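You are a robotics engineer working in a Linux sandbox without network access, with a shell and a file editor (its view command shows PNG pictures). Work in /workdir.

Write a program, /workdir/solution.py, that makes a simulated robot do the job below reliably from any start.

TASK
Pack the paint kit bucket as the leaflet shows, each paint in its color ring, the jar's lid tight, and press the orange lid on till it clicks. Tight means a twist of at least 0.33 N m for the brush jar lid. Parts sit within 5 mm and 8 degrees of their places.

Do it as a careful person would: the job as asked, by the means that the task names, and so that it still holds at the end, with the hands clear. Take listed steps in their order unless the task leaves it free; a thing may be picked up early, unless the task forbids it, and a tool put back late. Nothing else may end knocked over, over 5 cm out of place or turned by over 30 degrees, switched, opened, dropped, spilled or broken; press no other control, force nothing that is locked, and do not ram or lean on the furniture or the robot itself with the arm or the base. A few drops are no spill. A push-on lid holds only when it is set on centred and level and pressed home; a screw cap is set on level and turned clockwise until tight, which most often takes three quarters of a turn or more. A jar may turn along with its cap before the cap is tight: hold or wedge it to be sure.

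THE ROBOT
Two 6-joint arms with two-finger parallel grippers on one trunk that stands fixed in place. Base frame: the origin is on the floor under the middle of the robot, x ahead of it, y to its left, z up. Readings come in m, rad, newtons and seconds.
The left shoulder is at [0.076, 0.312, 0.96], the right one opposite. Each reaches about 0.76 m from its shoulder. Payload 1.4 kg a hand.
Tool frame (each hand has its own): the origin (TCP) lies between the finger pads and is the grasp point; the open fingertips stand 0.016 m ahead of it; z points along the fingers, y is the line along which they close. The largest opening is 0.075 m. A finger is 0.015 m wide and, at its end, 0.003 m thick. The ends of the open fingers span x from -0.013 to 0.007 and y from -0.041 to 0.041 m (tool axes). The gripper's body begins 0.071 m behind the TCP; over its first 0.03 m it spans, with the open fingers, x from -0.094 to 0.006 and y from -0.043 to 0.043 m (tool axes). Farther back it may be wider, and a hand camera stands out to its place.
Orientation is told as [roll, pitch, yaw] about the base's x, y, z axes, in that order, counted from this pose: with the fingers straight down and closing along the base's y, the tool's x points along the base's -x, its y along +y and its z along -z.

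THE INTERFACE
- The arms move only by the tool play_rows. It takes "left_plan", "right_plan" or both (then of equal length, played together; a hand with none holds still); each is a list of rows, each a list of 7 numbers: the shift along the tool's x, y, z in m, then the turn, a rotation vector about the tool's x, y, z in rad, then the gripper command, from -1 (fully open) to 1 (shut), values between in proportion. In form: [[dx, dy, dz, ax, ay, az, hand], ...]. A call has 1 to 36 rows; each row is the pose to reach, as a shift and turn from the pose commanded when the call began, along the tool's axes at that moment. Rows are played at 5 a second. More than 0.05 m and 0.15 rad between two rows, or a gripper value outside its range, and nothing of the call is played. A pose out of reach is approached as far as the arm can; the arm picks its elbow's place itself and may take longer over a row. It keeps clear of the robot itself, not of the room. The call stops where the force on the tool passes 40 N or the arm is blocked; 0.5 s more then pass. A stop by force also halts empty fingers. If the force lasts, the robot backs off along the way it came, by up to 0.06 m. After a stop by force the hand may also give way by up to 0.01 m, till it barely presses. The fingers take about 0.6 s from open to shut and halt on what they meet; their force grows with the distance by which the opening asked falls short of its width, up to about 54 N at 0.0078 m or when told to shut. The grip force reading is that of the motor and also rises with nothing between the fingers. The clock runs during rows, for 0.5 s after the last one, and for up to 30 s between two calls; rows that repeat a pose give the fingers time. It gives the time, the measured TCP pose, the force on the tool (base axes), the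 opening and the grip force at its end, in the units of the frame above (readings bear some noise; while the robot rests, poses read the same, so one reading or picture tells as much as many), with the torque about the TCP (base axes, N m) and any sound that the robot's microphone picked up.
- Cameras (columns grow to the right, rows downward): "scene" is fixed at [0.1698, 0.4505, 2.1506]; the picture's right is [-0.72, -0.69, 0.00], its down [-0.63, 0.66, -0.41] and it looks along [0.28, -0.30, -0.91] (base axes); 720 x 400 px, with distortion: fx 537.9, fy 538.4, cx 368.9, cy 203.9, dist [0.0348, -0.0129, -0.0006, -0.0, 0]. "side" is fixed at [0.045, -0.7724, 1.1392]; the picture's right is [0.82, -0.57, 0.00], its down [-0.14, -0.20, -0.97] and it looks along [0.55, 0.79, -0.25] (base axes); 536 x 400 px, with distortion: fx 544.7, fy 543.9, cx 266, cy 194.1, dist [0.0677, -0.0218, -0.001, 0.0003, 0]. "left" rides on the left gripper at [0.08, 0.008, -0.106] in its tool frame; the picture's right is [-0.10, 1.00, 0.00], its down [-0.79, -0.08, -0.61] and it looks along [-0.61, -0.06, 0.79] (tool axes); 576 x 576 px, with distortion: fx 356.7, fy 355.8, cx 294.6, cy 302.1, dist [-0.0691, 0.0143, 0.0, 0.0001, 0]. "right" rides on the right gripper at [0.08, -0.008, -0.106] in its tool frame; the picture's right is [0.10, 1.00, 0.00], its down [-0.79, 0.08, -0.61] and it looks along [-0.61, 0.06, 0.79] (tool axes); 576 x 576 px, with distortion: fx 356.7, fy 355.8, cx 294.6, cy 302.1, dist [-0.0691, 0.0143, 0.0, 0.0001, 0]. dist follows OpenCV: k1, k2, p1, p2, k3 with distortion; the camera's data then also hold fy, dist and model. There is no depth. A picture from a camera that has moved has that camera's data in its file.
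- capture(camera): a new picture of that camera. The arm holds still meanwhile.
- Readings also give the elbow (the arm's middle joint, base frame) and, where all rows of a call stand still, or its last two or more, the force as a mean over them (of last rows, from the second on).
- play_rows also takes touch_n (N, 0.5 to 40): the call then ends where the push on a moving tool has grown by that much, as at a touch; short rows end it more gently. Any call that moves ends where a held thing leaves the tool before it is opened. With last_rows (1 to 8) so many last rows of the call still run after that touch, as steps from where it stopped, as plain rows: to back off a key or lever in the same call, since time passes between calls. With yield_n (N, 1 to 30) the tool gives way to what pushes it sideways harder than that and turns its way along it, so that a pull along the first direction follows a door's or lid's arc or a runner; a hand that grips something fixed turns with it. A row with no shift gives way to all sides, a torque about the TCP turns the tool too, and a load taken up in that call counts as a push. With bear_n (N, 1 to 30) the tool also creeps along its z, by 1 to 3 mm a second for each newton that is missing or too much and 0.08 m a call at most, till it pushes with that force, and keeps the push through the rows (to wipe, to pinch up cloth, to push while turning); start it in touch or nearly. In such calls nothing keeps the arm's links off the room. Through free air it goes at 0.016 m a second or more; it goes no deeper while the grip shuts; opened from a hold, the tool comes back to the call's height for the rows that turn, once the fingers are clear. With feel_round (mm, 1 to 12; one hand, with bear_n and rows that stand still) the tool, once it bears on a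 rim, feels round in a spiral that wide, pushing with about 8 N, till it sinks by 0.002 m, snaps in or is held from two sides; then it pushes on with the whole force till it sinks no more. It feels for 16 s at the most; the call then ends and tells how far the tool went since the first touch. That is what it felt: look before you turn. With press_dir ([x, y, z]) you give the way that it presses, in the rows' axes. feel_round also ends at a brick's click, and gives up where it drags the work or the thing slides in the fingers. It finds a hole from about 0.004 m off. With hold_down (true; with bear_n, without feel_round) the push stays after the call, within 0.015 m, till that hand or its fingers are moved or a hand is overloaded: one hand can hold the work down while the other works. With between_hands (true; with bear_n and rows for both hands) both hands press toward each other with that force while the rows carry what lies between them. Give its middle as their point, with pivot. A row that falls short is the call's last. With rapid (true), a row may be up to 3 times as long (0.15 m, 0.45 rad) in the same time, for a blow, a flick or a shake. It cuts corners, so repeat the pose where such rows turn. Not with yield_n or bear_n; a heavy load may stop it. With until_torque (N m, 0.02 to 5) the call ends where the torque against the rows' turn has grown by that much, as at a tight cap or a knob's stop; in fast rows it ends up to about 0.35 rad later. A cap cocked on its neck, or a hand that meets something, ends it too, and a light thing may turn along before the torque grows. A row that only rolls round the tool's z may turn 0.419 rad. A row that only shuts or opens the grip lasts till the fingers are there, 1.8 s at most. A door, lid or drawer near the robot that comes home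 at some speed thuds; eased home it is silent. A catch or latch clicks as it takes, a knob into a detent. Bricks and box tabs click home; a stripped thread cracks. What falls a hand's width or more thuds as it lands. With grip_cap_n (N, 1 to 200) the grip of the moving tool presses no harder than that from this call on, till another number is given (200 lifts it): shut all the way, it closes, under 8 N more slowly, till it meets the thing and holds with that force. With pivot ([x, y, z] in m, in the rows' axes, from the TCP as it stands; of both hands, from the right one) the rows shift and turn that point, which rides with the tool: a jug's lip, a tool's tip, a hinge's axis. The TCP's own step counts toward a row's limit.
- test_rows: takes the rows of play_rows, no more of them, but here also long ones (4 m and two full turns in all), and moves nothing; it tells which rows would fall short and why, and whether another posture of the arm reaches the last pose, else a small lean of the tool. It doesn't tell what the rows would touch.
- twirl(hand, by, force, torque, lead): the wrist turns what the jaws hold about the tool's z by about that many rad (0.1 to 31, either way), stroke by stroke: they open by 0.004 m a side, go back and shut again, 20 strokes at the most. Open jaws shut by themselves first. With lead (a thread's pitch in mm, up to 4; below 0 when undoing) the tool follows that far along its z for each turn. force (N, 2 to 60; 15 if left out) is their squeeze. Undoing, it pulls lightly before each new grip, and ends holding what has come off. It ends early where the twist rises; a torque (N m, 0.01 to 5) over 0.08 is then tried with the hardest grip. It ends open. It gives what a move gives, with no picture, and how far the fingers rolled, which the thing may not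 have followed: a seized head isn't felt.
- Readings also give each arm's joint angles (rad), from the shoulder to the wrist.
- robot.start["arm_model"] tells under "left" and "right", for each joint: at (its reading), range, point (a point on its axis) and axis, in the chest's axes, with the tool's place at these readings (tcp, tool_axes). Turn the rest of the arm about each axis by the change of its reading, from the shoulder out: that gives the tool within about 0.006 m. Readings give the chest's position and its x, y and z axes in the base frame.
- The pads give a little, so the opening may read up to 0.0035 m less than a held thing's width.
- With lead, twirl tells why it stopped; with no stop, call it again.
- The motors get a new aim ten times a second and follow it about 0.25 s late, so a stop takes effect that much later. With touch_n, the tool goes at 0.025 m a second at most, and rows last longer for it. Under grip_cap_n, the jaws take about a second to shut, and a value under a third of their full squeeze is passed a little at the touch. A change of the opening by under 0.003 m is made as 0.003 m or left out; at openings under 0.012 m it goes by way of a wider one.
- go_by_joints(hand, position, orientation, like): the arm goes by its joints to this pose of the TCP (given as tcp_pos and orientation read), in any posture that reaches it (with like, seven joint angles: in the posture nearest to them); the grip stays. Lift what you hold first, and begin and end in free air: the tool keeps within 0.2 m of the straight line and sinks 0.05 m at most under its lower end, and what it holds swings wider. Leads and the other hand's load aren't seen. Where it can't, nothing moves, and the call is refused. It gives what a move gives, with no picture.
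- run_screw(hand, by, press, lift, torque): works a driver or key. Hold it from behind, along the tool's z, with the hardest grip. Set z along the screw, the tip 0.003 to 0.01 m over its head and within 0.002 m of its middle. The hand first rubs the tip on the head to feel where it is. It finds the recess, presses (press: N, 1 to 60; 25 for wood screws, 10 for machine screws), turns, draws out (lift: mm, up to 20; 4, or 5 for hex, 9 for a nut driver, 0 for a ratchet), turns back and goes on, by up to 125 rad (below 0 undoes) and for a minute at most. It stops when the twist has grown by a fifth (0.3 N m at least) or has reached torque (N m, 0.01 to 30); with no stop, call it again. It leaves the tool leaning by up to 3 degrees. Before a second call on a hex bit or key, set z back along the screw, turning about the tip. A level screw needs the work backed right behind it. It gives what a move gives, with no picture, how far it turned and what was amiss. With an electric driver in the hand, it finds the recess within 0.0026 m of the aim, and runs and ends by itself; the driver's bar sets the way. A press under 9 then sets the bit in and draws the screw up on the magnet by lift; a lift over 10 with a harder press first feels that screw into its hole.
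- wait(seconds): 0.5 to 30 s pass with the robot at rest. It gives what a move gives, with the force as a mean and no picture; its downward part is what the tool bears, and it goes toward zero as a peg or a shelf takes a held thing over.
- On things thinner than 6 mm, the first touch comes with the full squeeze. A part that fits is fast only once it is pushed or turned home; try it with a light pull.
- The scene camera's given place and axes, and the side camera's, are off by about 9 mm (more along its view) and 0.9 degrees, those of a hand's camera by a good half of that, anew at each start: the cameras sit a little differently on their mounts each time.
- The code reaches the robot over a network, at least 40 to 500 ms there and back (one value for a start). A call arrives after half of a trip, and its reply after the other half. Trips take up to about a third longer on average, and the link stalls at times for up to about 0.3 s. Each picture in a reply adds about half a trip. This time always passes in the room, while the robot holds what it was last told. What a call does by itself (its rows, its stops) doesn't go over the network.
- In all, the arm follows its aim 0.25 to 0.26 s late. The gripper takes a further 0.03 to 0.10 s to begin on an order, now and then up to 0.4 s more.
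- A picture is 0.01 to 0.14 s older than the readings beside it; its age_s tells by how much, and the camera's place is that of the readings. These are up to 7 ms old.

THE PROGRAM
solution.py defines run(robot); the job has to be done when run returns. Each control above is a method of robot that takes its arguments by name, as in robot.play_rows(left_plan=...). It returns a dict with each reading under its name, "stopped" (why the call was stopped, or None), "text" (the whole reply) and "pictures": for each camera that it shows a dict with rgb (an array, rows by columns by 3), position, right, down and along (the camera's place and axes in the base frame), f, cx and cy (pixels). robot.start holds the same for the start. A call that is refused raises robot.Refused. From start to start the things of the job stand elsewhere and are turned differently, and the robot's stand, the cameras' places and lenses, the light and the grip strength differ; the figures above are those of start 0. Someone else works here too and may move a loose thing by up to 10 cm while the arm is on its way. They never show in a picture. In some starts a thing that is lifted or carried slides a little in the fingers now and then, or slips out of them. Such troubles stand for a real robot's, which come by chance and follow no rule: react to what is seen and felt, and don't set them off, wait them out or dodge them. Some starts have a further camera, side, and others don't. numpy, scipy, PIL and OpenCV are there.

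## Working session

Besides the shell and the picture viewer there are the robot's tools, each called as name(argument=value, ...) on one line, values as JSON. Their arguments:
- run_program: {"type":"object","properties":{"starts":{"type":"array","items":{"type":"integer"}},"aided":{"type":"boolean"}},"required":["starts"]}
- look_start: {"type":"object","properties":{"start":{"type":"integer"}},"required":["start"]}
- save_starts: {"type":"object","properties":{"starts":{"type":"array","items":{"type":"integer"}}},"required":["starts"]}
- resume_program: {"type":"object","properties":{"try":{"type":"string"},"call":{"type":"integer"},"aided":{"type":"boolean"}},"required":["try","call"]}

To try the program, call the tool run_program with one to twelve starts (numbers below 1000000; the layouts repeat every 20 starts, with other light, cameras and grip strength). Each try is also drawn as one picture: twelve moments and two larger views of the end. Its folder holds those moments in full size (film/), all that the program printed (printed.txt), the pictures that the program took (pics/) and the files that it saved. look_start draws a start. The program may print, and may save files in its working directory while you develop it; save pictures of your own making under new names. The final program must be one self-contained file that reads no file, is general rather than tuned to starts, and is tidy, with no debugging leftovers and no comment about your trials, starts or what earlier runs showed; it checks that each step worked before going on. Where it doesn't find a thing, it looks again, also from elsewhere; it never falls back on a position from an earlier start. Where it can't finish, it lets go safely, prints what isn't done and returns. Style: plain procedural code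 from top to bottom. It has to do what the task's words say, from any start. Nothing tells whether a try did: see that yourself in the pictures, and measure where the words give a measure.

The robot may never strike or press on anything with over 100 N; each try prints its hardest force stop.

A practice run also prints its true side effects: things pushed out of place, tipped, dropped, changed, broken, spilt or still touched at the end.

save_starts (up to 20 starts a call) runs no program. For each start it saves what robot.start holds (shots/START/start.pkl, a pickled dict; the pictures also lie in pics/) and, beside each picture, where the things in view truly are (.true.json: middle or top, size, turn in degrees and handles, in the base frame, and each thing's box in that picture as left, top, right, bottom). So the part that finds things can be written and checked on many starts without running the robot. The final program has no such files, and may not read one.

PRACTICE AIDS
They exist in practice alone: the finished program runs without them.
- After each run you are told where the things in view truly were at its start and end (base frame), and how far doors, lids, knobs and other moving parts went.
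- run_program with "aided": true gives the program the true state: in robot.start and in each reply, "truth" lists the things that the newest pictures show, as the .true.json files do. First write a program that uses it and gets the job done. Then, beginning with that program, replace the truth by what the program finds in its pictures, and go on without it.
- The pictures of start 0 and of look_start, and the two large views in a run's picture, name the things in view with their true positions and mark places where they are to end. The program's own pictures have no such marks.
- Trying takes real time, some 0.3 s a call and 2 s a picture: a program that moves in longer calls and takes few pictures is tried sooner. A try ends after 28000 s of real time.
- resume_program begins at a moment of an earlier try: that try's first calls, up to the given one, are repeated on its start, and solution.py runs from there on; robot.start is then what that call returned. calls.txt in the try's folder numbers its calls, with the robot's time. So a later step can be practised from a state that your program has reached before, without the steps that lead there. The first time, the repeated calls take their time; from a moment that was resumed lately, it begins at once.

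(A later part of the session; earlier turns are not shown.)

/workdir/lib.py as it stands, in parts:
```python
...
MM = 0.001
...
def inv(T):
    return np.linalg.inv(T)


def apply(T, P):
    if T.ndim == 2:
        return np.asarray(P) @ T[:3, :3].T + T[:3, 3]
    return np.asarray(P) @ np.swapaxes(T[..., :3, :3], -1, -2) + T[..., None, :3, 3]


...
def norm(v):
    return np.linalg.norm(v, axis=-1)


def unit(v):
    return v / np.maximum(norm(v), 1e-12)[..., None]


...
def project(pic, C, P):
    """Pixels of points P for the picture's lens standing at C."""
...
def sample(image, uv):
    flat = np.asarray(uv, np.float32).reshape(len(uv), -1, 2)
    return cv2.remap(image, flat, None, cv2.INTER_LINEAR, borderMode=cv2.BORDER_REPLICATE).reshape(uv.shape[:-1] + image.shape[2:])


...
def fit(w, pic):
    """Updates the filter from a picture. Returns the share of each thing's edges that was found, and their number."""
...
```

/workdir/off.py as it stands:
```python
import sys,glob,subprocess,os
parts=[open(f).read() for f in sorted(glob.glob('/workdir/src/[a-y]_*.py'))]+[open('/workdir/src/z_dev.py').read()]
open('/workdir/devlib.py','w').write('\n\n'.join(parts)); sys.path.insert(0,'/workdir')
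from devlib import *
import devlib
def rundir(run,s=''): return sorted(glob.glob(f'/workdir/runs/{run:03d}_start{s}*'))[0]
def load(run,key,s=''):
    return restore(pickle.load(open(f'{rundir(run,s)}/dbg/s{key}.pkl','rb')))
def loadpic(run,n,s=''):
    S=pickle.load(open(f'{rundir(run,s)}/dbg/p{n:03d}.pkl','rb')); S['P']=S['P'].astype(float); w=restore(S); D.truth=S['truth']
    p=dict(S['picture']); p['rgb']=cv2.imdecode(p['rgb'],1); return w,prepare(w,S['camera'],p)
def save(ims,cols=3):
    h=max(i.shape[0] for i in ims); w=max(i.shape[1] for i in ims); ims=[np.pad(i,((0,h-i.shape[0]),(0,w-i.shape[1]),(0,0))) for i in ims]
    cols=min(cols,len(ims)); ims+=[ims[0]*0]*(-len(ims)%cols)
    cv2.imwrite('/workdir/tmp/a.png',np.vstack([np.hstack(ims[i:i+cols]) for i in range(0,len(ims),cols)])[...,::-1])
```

View /workdir/tmp/a.png

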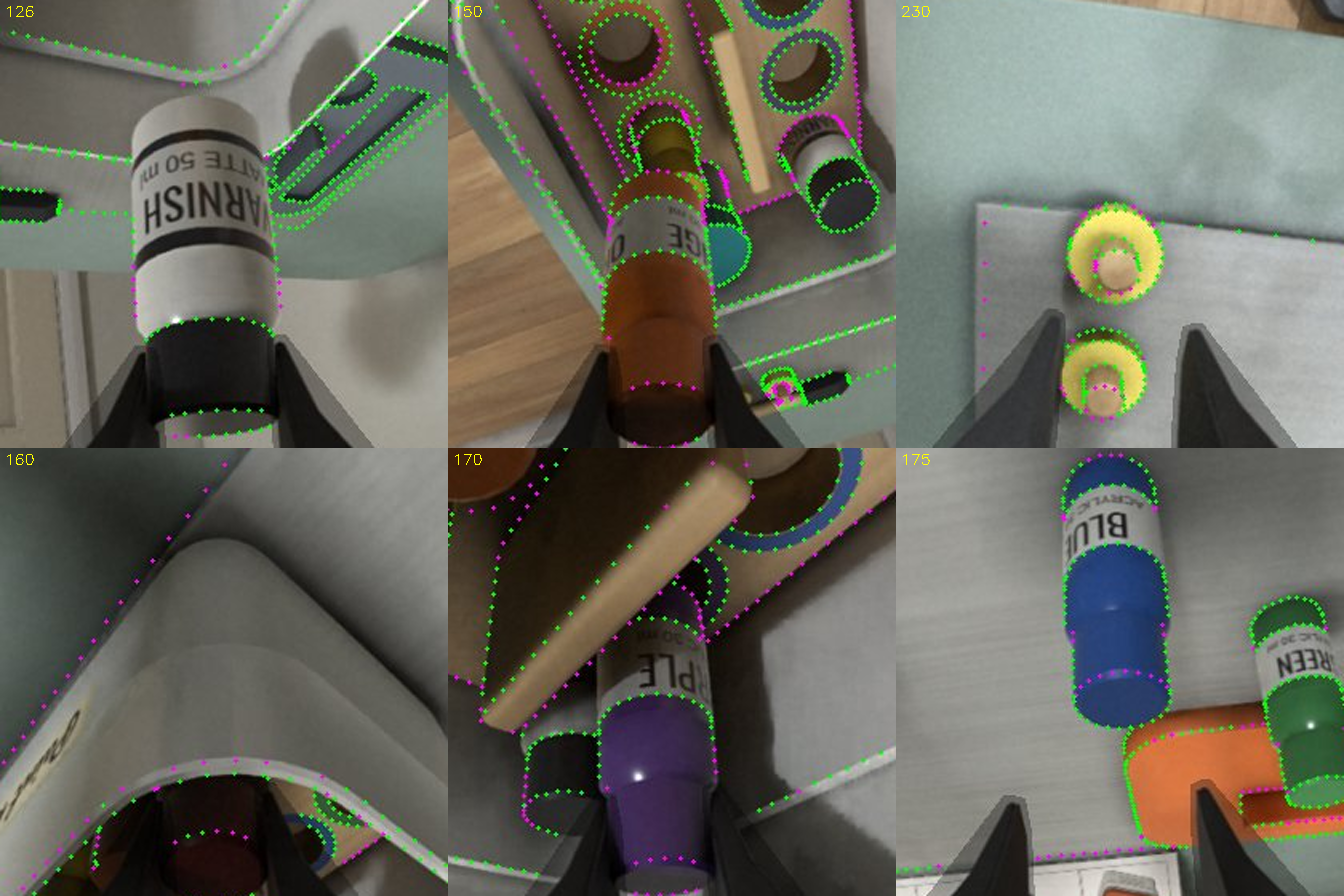

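```bash
cd /workdir && cat > tmp/q7.py <<'E'
import sys; sys.path.insert(0,'/workdir')
from off import *
ims=[]
for run,n,s,name in ((28,124,'','varnish'),(28,125,'','varnish'),(28,126,'','varnish'),(28,175,'','blue'),(28,135,'','yellow'),(28,147,'','orange'),(28,150,'','orange')):
    w,pic=loadpic(run,n,s); fit(w,pic); t=w.things[name]; e=unit(apply(inv(t.T),pic.C[:3,3])*[1,1,0]); side=np.cross(Z,e)
    R=t.high[0]; z=np.arange(90,-6,-.2)*MM
    # left: silhouette plane; right: front surface
    u=np.arange(-22,22,.2)*MM; P=z[:,None,None]*Z+u[None,:,None]*side
    dist=norm(apply(inv(t.T),pic.C[:3,3])[:2]); P=P+e*R*R/dist
    A=sample(pic.image,project(pic,pic.C,apply(t.T,P.reshape(-1,3))).reshape(len(z),-1,2))
    a=np.linspace(-.5,.5,40); P=z[:,None,None]*Z+R*(np.cos(a)[:,None]*e+np.sin(a)[:,None]*side)[None]
    B=sample(pic.image,project(pic,pic.C,apply(t.T,P.reshape(-1,3))).reshape(len(z),-1,2))
    g=np.median(np.log(B+10).mean(-1),1); d=g[3:]-g[:-3]; pk=[i for i in range(3,len(d)-3) if abs(d[i])>=abs(d[i-3:i+4]).max() and abs(d[i])>.07]
    print(n,name,[(round(z[i]*1e3-.3,1),round(float(d[i]),2)) for i in pk])
    im=np.clip(np.hstack([A,B])*1.3,0,255).astype('u1')
    for k in range(0,90,10): im[int((90-k)*5),:8]=(255,255,0)
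    for r in (-18,-15,-13,13,15,18): im[::6,int((22+r)*5)]=(0,255,255)
    ims.append(im)
save(ims,4)
E
python tmp/q7.py 2>&1 | sed 's/np.float64//g'
```

```text
124 varnish [((82.1), -0.09), ((62.7), 0.75), ((52.3), -0.07), ((50.3), -0.09), ((42.7), -0.45), ((38.1), 0.57)]
125 varnish [((88.7), -0.39), ((83.1), -0.66), ((81.3), 0.13), ((66.5), 0.53), ((41.9), -0.23)]
126 varnish [((87.5), -0.4), ((82.3), -1.11), ((80.7), 0.39), ((76.9), 0.09), ((61.9), 0.81), ((60.1), 0.07), ((43.9), -0.91), ((39.7), 0.82), ((36.7), -0.36), ((35.7), 0.14), ((34.7), 0.13), ((33.5), -0.17), ((32.5), 0.09), ((31.1), 0.1), ((30.1), -0.11), ((27.9), 0.32), ((23.7), -0.25), ((22.9), 0.18), ((22.1), -0.13), ((20.9), 0.12), ((20.1), -0.18), ((19.1), 0.23), ((15.7), -0.64), ((12.9), 0.79), ((2.3), -0.08), ((-1.3), 0.1), ((-2.5), 0.16)]
175 blue [((84.9), 0.1), ((81.9), -0.08), ((38.1), 0.43), ((35.9), -0.1), ((35.1), -0.13), ((33.9), 0.15), ((31.7), -0.18), ((29.7), 0.12), ((26.3), -0.36), ((25.1), 0.32), ((20.7), -0.14), ((17.1), 0.12), ((12.7), -0.38), ((-0.5), 0.09)]
135 yellow [((82.1), 0.18), ((38.3), 0.14), ((12.9), -0.14), ((-1.1), 0.09)]
147 orange [((82.7), 0.12), ((37.9), 0.25), ((12.3), -0.21), ((9.1), -0.07), ((-1.1), 0.16)]
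150 orange [((82.7), 0.32), ((63.3), -0.1), ((38.1), 0.25), ((12.5), -0.18), ((-2.1), -0.11)]
```

View /workdir/tmp/a.png

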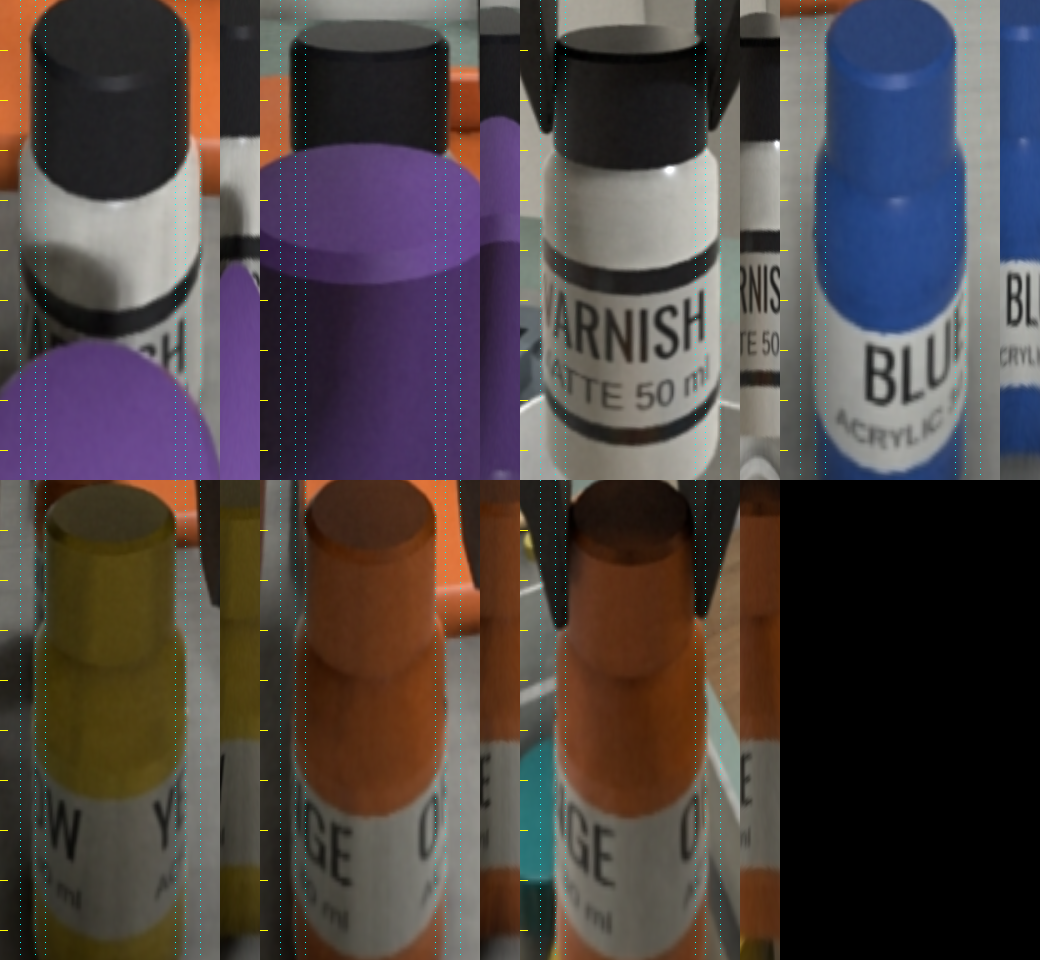

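```bash
cd /workdir; ls; wc -l src/*.py
```

```text
__pycache__
build.py
dbg
dev.py
devlib.py
lg
lib.py
m.py
off.py
pics
runs
shots
sm
solution.py
src
start0
sub.py
tmp
tr.py
   88 src/a_geom.py
  177 src/b_shapes.py
  194 src/c_state.py
  349 src/d_sight.py
  182 src/e_move.py
  126 src/f_plan.py
  133 src/g_find.py
  249 src/h_carry.py
  147 src/i_lids.py
   66 src/j_job.py
  116 src/z_dev.py
 1827 total
```

```bash
cd /workdir; cat src/a_geom.py src/b_shapes.py src/c_state.py
```

```text
"""Packs the paint kit bucket in the order of its leaflet.

Every thing is a small model of prisms. Each picture is matched to the models' edges, and one Kalman filter
keeps the poses of the things together with the errors of the arms and cameras. The world frame is the base
frame lowered or raised so that the mat lies at z = 0.
"""
from types import SimpleNamespace as Record

import cv2
import numpy as np
from scipy.spatial.transform import Rotation

MM = 0.001
DEG = np.pi / 180
X, Y, Z = np.eye(3)
HANDS = ("left", "right")


# ---------------------------------------------------------------- frames

def frame(p=(0, 0, 0), R=np.eye(3)):
    p, R = np.asarray(p, float), np.asarray(R)
    T = np.zeros(np.broadcast_shapes(p.shape[:-1], R.shape[:-2]) + (4, 4))
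    T[..., :3, :3], T[..., :3, 3], T[..., 3, 3] = R, p, 1
    return T


def turn(v):
    """Rotation matrices of rotation vectors."""
    v = np.array(v, float)
    return Rotation.from_rotvec(v.reshape(-1, 3)).as_matrix().reshape(v.shape + (3,))


def spin(axis, angle):
    return frame(R=turn(np.multiply.outer(angle, axis)))


def rotvec(R):
    return Rotation.from_matrix(R[..., :3, :3].reshape(-1, 3, 3)).as_rotvec().reshape(R.shape[:-2] + (3,))


def inv(T):
    return np.linalg.inv(T)


def apply(T, P):
    if T.ndim == 2:
        return np.asarray(P) @ T[:3, :3].T + T[:3, 3]
    return np.asarray(P) @ np.swapaxes(T[..., :3, :3], -1, -2) + T[..., None, :3, 3]


def nudged(T, d):
    """T shifted by d[:3] and turned about its own origin by d[3:], both in the outer axes."""
    return frame(T[..., :3, 3] + d[..., :3], turn(d[..., 3:]) @ T[..., :3, :3])


def gap(A, B):
    """The nudge that takes A to B."""
    return np.concatenate([B[..., :3, 3] - A[..., :3, 3], rotvec(B @ inv(A))], -1)


def raised(T, dz):
    return frame(np.multiply.outer(dz, Z)) @ T


def norm(v):
    return np.linalg.norm(v, axis=-1)


def unit(v):
    return v / np.maximum(norm(v), 1e-12)[..., None]


def wrap(a, period=2 * np.pi):
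    return (a + period / 2) % period - period / 2


def yaw_of(T):
    return np.arctan2(T[1, 0] - T[0, 1], T[0, 0] + T[1, 1])


def tilt_of(T):
    return np.arccos(np.clip(T[2, 2], -1, 1))


def between(a, b, n):
    """n even steps from a to b, without a."""
    return a + np.multiply.outer(np.arange(1, n + 1) / n, np.subtract(b, a))
# ---------------------------------------------------------------- the parts of the kit (sizes in mm)

GREY, WHITE, BLACK = (125, 125, 125), (190, 189, 187), (45, 45, 48)
WOOD, SLATE, ORANGE, TEAL = (175, 145, 105), (80, 88, 97), (200, 100, 52), (62, 139, 149)
PAINTS = dict(yellow=(180, 155, 52), orange=(195, 104, 45), red=(175, 56, 53),
              purple=(98, 66, 135), blue=(57, 92, 168), green=(62, 114, 69))
HOLES = dict(jar=(-36, -68, 22.3), varnish=(38, -68, 19.3),
             yellow=(-39, -23, 16.3), orange=(-39, 23, 16.3), red=(-39, 69, 16.3),
             purple=(39, -23, 16.3), blue=(39, 23, 16.3), green=(39, 69, 16.3))
LYING = frame((0, 0, 8 * MM), turn(-X * np.pi / 2))


def solid(colour, hx, hy, r, z0, z1, x=0, y=0, holes=(), T=np.eye(4), edges="tbs"):
    """An upright prism over a rounded rectangle. edges names its visible outlines: top, bottom, sides."""
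    hx, hy, r, z0, z1, x, y = np.array([hx, hy, r, z0, z1, x, y]) * MM
    a = np.linspace(0, 2 * np.pi, 24, endpoint=False)
    n = np.c_[np.cos(a), np.sin(a), 0 * a]
    d = np.abs(n[:, 0]) * (hx - r) + np.abs(n[:, 1]) * (hy - r) + r + n[:, 0] * x + n[:, 1] * y
    return Record(colour=np.array(colour, float), half=np.array([hx, hy]), r=r, z0=z0, z1=z1, mid=np.array([x, y]),
                  holes=holes, edges=edges, T=T, normals=np.r_[n, [Z, -Z]], offsets=np.r_[d, z1, -z0])


def disc(colour, r, z0, z1, x=0, y=0, **more):
    return solid(colour, r, r, r, z0, z1, x, y, **more)


def kit_shapes():
    """The solids of each thing, about the middle of its foot, with y along its length."""
    def bore(name, edges):
        x, y, r = HOLES[name]
        return disc((95, 75, 55), r, 4, 200, x, y, edges=edges)

    def well(edges):
        return solid(WHITE, 70, 100.5, 22, 4, 200, edges=edges)

    def mouth(edges):
        return disc((52, 64, 72), 17.6, 3, 200, edges=edges)

    shade = np.multiply(SLATE, 0.7)
    shapes = dict(
        mat=[solid(GREY, 191, 440.4, 0, -3, 0, edges="t")],
        lid=[solid(ORANGE, 84, 114, 35.5, 0, 14.6), solid(ORANGE, 7, 44.7, 3, 14.6, 39)],
        caddy=[solid(WOOD, 66, 96, 20.5, 0, 28.5, holes=[bore(n, "" if n in PAINTS else "t") for n in HOLES]),
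               solid(WOOD, 5.1, 40, 3.2, 28.5, 84),
               *[disc(c, 21.5, 28.5, 28.9, *HOLES[n][:2], holes=[bore(n, "t")], edges="t") for n, c in PAINTS.items()]],
        tray=[solid(SLATE, 74.5, 104.5, 27, 0, 12,
                    holes=[*[solid(shade, 15.6, 77.6, 0, 3, 200, x, edges="t") for x in (-46, 46)],
                           *[disc(shade, 17.7, 3, 200, 0, y, edges="t") for y in (-66, 66)]]),
              solid(SLATE, 4.4, 27.8, 1, 12, 34)],
        bucket=[solid(WHITE, 79.2, 109.7, 31, 92, 135.5, edges="ts",
                      holes=[solid(WHITE, 76.6, 107.1, 28.5, 98.5, 200, edges="t"), well("")]),
                solid(WHITE, 72, 102.5, 24, 0, 98.5, holes=[well("tb")], edges="bs")],
        cap=[disc(TEAL, 22.5, 0, 16)])
    for k in "12":
        shapes["brush " + k] = [disc(WOOD, 7.9, -75.3, 25.5, T=LYING), solid(BLACK, 13, 8, 1, 25.5, 63, T=LYING, edges="bs"),
                                solid(BLACK, 13, 1.2, 1, 63, 75, T=LYING, edges="t")]
    for k in "12":
        shapes["dauber " + k] = [disc((180, 164, 85), 16, 0, 12), disc(WOOD, 7, 12, 30)]
    for name, c in reversed(PAINTS.items()):
        shapes[name] = [disc(np.multiply(c, 0.7), 15, 0, 14.4, edges="bs"), disc(WHITE, 15, 14.4, 39.4),
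                        disc(c, 15, 39.4, 56, edges="s"), disc(c, 13, 56, 82, edges="ts")]
    shapes["varnish"] = [disc(WHITE, 18, 0, 56, edges="bs"), disc(WHITE, 15.5, 56, 61.5, edges=""), disc(BLACK, 15.5, 61.5, 82)]
    shapes["jar"] = [disc((88, 106, 116), 21, 0, 62, holes=[mouth("")], edges="bs"),
                     disc((135, 165, 190), 19.4, 62, 76, holes=[mouth("t")], edges="ts")]
    return shapes


def outline(s, step):
    """Points round a solid's cross-section, with their outward normals."""
    core = s.half - s.r
    P, N = [], []
    for k, corner in enumerate([(1, 1), (-1, 1), (-1, -1), (1, -1)]):
        if s.r > 2 * MM:
            m = max(1, round(s.r * np.pi / 2 / step))
            a = (k + (np.arange(m) + 0.5) / m) * np.pi / 2
            N.append(np.c_[np.cos(a), np.sin(a)])
            P.append(corner * core + s.r * N[-1])
        m = int(2 * core[k % 2] / step)
        n = np.array([np.cos((k + 1) * np.pi / 2), np.sin((k + 1) * np.pi / 2)])
        t = ((np.arange(m) + 0.5) / max(m, 1) * 2 - 1) * core[k % 2]
        N.append(np.tile(n, (m, 1)))
        P.append(n * s.half + t[:, None] * [-n[1], n[0]])
    return np.concatenate(P) + s.mid, np.concatenate(N)


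def skin_of(shape):
    """Points spread over a thing's sides."""
    P = []
    for s in shape:
        ring = outline(s, min(12 * MM, s.half.min()))[0] if s.z1 - s.z0 > MM else np.zeros((0, 2))
        for z in np.linspace(s.z0, s.z1, 2 + int((s.z1 - s.z0) / 0.03)):
            P.append(apply(s.T, np.c_[ring, np.full(len(ring), z)]))
    return np.concatenate(P)


def outside(s, x, y, z):
    """How far points lie outside a solid; negative inside."""
    u, v = np.abs(x - s.mid[0]) - (s.half[0] - s.r), np.abs(y - s.mid[1]) - (s.half[1] - s.r)
    side = np.sqrt(np.maximum(u, 0) ** 2 + np.maximum(v, 0) ** 2) + np.minimum(np.maximum(u, v), 0) - s.r
    ends = np.maximum(s.z0 - z, z - s.z1)
    d = np.sqrt(np.maximum(side, 0) ** 2 + np.maximum(ends, 0) ** 2) + np.minimum(np.maximum(side, ends), 0)
    for hole in s.holes:
        d = np.maximum(d, -outside(hole, x, y, z))
    return d


def room(things, P, far=0.04):
    """How far points P (..., 3) lie from the nearest of these things, up to far."""
    points = np.ascontiguousarray(P.reshape(-1, 3).T)
    d = np.full(points.shape[1], far)
    for t in things:
        skin = apply(t.T, t.skin)
        low, high = skin.min(0) - far, skin.max(0) + far
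        k = np.flatnonzero((points[1] > low[1]) & (points[1] < high[1]) & (points[2] < high[2]))
        k = k[(points[0, k] > low[0]) & (points[0, k] < high[0])]
        for s in t.shape if len(k) else ():
            T = inv(t.T @ s.T)
            d[k] = np.minimum(d[k], outside(s, *(T[:3, :3] @ points[:, k] + T[:3, 3:])))
    return d.reshape(P.shape[:-1])


def span(s, eye, D):
    """Where rays enter and leave a solid, and the normals that face them there."""
    slope = D @ s.normals.T
    t = (s.offsets - s.normals @ eye) / np.where(np.abs(slope) < 1e-9, 1e-9, slope)
    near, far = np.where(slope < 0, t, -9.0), np.where(slope < 0, 9.0, t)
    return near.max(1), far.min(1), s.normals[near.argmax(1)], -s.normals[far.argmin(1)]


def cast(things, eye, D):
    """Distance, expected colour and owner of what unit rays D from the eye meet first."""
    depth, owner = np.full(len(D), 9.0), np.full(len(D), -1)
    colour = np.tile([110.0, 135.0, 118.0] if any(t.name == "mat" for t in things) else np.array(GREY, float), (len(D), 1))
    for index, thing in enumerate(things):
        for s in thing.shape:
            T = thing.T @ s.T
            origin, along = apply(inv(T), eye), D @ T[:3, :3]
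            mid, size = np.r_[s.mid, (s.z0 + s.z1) / 2] - origin, norm(np.r_[s.half, (s.z1 - s.z0) / 2])
            k = np.flatnonzero((mid @ mid - (along @ mid) ** 2 < size ** 2) & (along @ mid > -size))
            if not len(k):
                continue
            t0, t1, n, _ = span(s, origin, along[k])
            c = np.tile(s.colour, (len(k), 1))
            for hole in s.holes:
                h0, h1, _, wall = span(hole, origin, along[k])
                m = (h0 <= t0 + 1e-6) & (h1 > t0)
                t0[m], n[m], c[m] = h1[m], wall[m], hole.colour
            m = (t0 < t1) & (t0 > 0) & (t0 < depth[k])
            light = 0.72 + 0.28 * (n[m] @ T[2, :3])
            depth[k[m]], colour[k[m]], owner[k[m]] = t0[m], c[m] * light[:, None], index
    return depth, colour, owner


def edges_of(thing, eye, step):
    """Points and tangents, in the thing's own frame, of the edges that may show from the eye."""
    P, D = [], []
    for s in thing.shape:
        e = apply(inv(thing.T @ s.T), eye)[:2]
        points, tangents = [np.zeros((0, 3))], [np.zeros((0, 3))]
        for part in (s, *s.holes):
            p, n = outline(part, step)
            for letter, z in (("t", min(part.z1, s.z1)), ("b", part.z0)):
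                if letter in part.edges:
                    points.append(np.c_[p, np.full(len(p), z)])
                    tangents.append(np.c_[-n[:, 1], n[:, 0], np.zeros(len(p))])
            corners = np.array([(1, 1), (-1, 1), (-1, -1), (1, -1)]) * (part.half - part.r) + part.mid
            v, ahead = corners - e, np.arctan2(*(part.mid - e)[::-1])
            for side in (1, -1) if "s" in part.edges and norm(v).min() > part.r * 1.05 else ():
                a = wrap(np.arctan2(v[:, 1], v[:, 0]) - ahead) + side * np.arcsin(part.r / norm(v))
                i = np.argmax(side * a)
                q = corners[i] + side * part.r * np.array([-np.sin(a[i] + ahead), np.cos(a[i] + ahead)])
                m = max(1, int((part.z1 - part.z0) / step))
                points.append(np.c_[np.tile(q, (m, 1)), part.z0 + (np.arange(m) + 0.5) / m * (part.z1 - part.z0)])
                tangents.append(np.tile(Z, (m, 1)))
        P.append(apply(s.T, np.concatenate(points)))
        D.append(np.concatenate(tangents) @ s.T[:3, :3].T)
    return np.concatenate(P), np.concatenate(D)
# ---------------------------------------------------------------- the arms' model

JOINTS = [0, 1, 3, 4, 5, 6]
DOWN = frame(R=np.diag([-1.0, 1.0, -1.0]))
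PLAY = np.array([7, 24, 13, 9, 11, 10]) * 1e-3
STIFFNESS = np.array([80, 80, 80, 10, 10, 10])


def new_arm(start, hand):
    model, chest = start["arm_model"][hand], np.array(start["chest position"])
    arm = Record(name=hand, zero=np.array(model["at"])[JOINTS], limits=np.array(model["range"])[JOINTS],
                 points=np.array(model["point"])[JOINTS] + chest, axes=unit(np.array(model["axis"])[JOINTS]),
                 tool=frame(model["tcp"] + chest, turn(rotvec(np.transpose(model["tool_axes"])))))
    arm.limits[2, 0] = 0.42
    arm.skews = np.cross(np.eye(3), arm.axes[:, None])
    arm.q, arm.aim = arm.zero.copy(), arm.zero.copy()
    arm.way, arm.side, arm.strain = np.zeros((3, 6))
    arm.opening, arm.grip, arm.holds, arm.mount_support = start[hand + "_opening"], -1.0, None, 0.0
    picture = start["pictures"][hand]
    arm.given_mount = arm.mount = inv(tool_reading(start, hand)) @ camera_frame(picture)
    return arm


def tool_reading(reply, hand):
    return frame(reply[hand + "_tcp_pos"], Rotation.from_euler("xyz", reply[hand + "_orientation"]).as_matrix()) @ DOWN


def chain(arm, q):
    """The tool's pose, and each joint's point and axis, for joint angles q (..., 6)."""
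    R, t = np.tile(np.eye(3), q.shape[:-1] + (1, 1)), np.zeros(q.shape[:-1] + (3,))
    points, axes = [], []
    for j, K in enumerate(arm.skews):
        points.append(R @ arm.points[j] + t)
        axes.append(R @ arm.axes[j])
        a = (q[..., j] - arm.zero[j])[..., None, None]
        R = R @ (np.eye(3) + np.sin(a) * K + (1 - np.cos(a)) * K @ K)
        t = points[-1] - R @ arm.points[j]
    return frame(t, R) @ arm.tool, np.stack(points, -2), np.stack(axes, -2)


def solve(arm, goal, near=None):
    """Joint angles for tool poses as the motors read them, and their least distance from a joint's limit."""
    goal = goal.reshape(-1, 4, 4)
    if near is None:
        bearing = np.arctan2(*(goal[:, :2, 3] - arm.points[0, :2]).T[::-1])
        q = np.tile([0, 0.7, 1.0, 1.0, np.pi / 2, 0], (len(goal), 1))
        q[:, [0, 5]] = np.c_[bearing, wrap(bearing - np.arctan2(-goal[:, 0, 1], goal[:, 1, 1]))] * arm.axes[0, 2]
    else:
        q = near + np.zeros((len(goal), 6))
    for _ in range(16):
        T, points, axes = chain(arm, q)
        miss = gap(T, goal) * [1, 1, 1, 0.2, 0.2, 0.2]
        if np.abs(miss).max() < 1e-6:
            break
        J = np.concatenate([np.cross(axes, T[:, None, :3, 3] - points), 0.2 * axes], -1)
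        step = (J @ np.linalg.solve(np.swapaxes(J, 1, 2) @ J + 2e-5 * np.eye(6), miss[..., None]))[..., 0]
        q = q + step / np.maximum(1, np.abs(step).max(1) / 0.4)[:, None]
        q[:, 2] = np.maximum(q[:, 2], 0.2)
    margin = np.minimum(q - arm.limits[:, 0], arm.limits[:, 1] - q).min(1)
    return q, np.where(norm(miss) < MM, margin, -1)


def bends(arm, q, way):
    """What each joint's true angle depends on: a constant, the weight that it bears and the way it last turned."""
    T, points, axes = chain(arm, q)
    masses = [(points[..., 1, :] + points[..., 2, :]) / 2, (points[..., 2, :] + points[..., 3, :]) / 2,
              points[..., 4, :], points[..., 5, :], T[..., :3, :] @ [-0.04, 0, -0.09, 1]]
    torque = 0
    for k, (p, weight) in enumerate(zip(masses, (14, 10, 4.5, 3.5, 6.5))):
        torque = torque + (np.cross(p[..., None, :] - points, -weight * Z) * axes).sum(-1) * (np.arange(6) <= k + 1)
    return np.stack([np.ones_like(q), torque, way + 0 * q], -2)


# ---------------------------------------------------------------- what is known, and how well

ON_MAT = np.array([1, 1, 0.04, 0.15, 0.15, 12])
SHAKE = np.array([1, 1, 1, 4, 4, 4]) * 1e-3


def add_slot(w, spread, mean=0.0):
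    """Appends unknowns to the filter and returns their indices."""
    slot = len(w.x) + np.arange(len(spread))
    w.x = np.r_[w.x, mean + np.zeros(len(spread))]
    w.P = np.pad(w.P, (0, len(spread)))
    w.P[slot, slot] = np.square(spread)
    return slot


def new_world(robot):
    start = robot.start
    w = Record(robot=robot, x=np.zeros(0), P=np.zeros((0, 0)), level=0.75, arms={}, cameras={}, things={},
               random=np.random.default_rng(0), reply=start)
    w.base = add_slot(w, [0, 0, 0.04, 0.002, 0.002, 0])
    for hand in HANDS:
        arm = w.arms[hand] = new_arm(start, hand)
        arm.joint_slot = add_slot(w, np.array([[10, 15, 15, 35, 35, 35], [0, 2, 3, 10, 8, 8], [1.5, 1, 1, 2, 2, 2]]).ravel() * 1e-3,
                                  np.r_[np.zeros(12), -3, -0.7, -0.7, -2, -2.5, -2.5] * 1e-3)
        arm.slots = [add_slot(w, [0.003] * 3 + [0.006] * 3) for _ in range(2)] + [add_slot(w, SHAKE)]
    for name, picture in start["pictures"].items():
        if name not in HANDS:
            w.cameras[name] = Record(local=camera_frame(picture), slot=add_slot(w, [0.012] * 3 + [0.016] * 3))
    for name, shape in kit_shapes().items():
        skin = skin_of(shape)
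        w.things[name] = Record(name=name, shape=shape, skin=skin, low=skin.min(0), high=skin.max(0), parent=None,
                                local=np.eye(4), T=np.eye(4), slot=add_slot(w, np.zeros(6)), known=False, doubted=False)
    refresh(w, w.x)
    return w


def follow(node, local, slot, x):
    """A frame that rides on another: its pose, and how its twist depends on the unknowns."""
    T, G = node[0] @ nudged(local, x[slot]), node[1].copy()
    R = node[0][:3, :3]
    G[:3, slot[:3]] += R
    G[3:, slot[3:]] += R
    G[:3, slot[3:]] += np.cross(T[:3, 3], R.T).T
    return T, G


def node_of(w, name, x):
    """Pose and twist dependence of the world (None), the base, a hand, a fixed camera or a thing."""
    if name is None:
        return np.eye(4), np.zeros((6, len(x)))
    if name == "base":
        return follow(node_of(w, None, x), frame(-w.level * Z), w.base, x)
    if name in w.cameras:
        return follow(node_of(w, "base", x), w.cameras[name].local, w.cameras[name].slot, x)
    if name in w.things:
        thing = w.things[name]
        return follow(node_of(w, thing.parent, x), thing.local, thing.slot, x)
    arm, base = w.arms[name], node_of(w, "base", x)
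    factors = bends(arm, arm.q, arm.way)
    T, points, axes = chain(arm, arm.q + (factors * x[arm.joint_slot].reshape(3, 6)).sum(0))
    node = follow(base, T, arm.slots[0], x)
    node[1][:, arm.joint_slot] += np.tile(np.c_[np.cross(apply(base[0], points), axes), axes].T, 3) * factors.ravel()
    for slot in arm.slots[1:]:
        node = follow(node, np.eye(4), slot, x)
    return node


def refresh(w, x):
    """Brings the poses of the hands and things in line with the unknowns x."""
    for name, item in (*w.arms.items(), *w.things.items()):
        item.T, item.G = node_of(w, name, x)


def true_tool(w, arm, q):
    """Where the tool truly is at the readings q (..., 6)."""
    q = q + (bends(arm, q, arm.way) * w.x[arm.joint_slot].reshape(3, 6)).sum(-2)
    inner = nudged(np.eye(4), w.x[arm.slots[1]]) @ nudged(np.eye(4), w.x[arm.slots[2]])
    return node_of(w, "base", w.x)[0] @ nudged(chain(arm, q)[0], w.x[arm.slots[0]]) @ inner


def reach(w, arm, T, near=None):
    """The readings at which the tool truly is at the poses T, and their margin to the joints' limits."""
    inner = nudged(np.eye(4), w.x[arm.slots[1]]) @ nudged(np.eye(4), w.x[arm.slots[2]])
    q, margin = solve(arm, nudged(inv(node_of(w, "base", w.x)[0]) @ T @ inv(inner), -w.x[arm.slots[0]]), near)
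    error, reading = w.x[arm.joint_slot].reshape(3, 6), q
    for _ in range(2):
        reading = q - (bends(arm, reading, arm.way) * error).sum(-2)
    return reading, np.where(margin < 0, margin, np.minimum(reading - arm.limits[:, 0], arm.limits[:, 1] - reading).min(1))


def loosen(w, slot, spread):
    w.P[slot, slot] += np.square(spread)


def put(w, name, parent, T, spread):
    """Takes a thing to be at T, give or take spread (mm, mrad; in the parent's axes), riding on the parent."""
    thing = w.things[name]
    thing.parent, thing.local = parent, inv(node_of(w, parent, w.x)[0]) @ T
    thing.known, thing.doubted = True, False
    w.x[thing.slot], w.P[thing.slot, :], w.P[:, thing.slot] = 0, 0, 0
    loosen(w, thing.slot, np.multiply(spread, 1e-3))
    refresh(w, w.x)


def touches(w, name, parent, height):
    """Takes in that a thing's foot is at this height in the frame of the parent, as felt."""
    T, G = node_of(w, parent, w.x)
    foot, twist = w.things[name].T[:3, 3], w.things[name].G - G
    J = np.r_[Z, np.cross(foot, Z)] @ twist
    gain = w.P @ J / (J @ w.P @ J + MM ** 2)
    w.x, w.P = w.x + gain * (height - apply(inv(T), foot)[2]), w.P - np.outer(gain, J @ w.P)
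    refresh(w, w.x)


def known(w, but=()):
    return [t for t in w.things.values() if t.known and t.name not in but]


def family(w, name):
    """A thing and all that rides on it."""
    return [name] + [n for t in w.things.values() if t.parent == name for n in family(w, t.name)]
```

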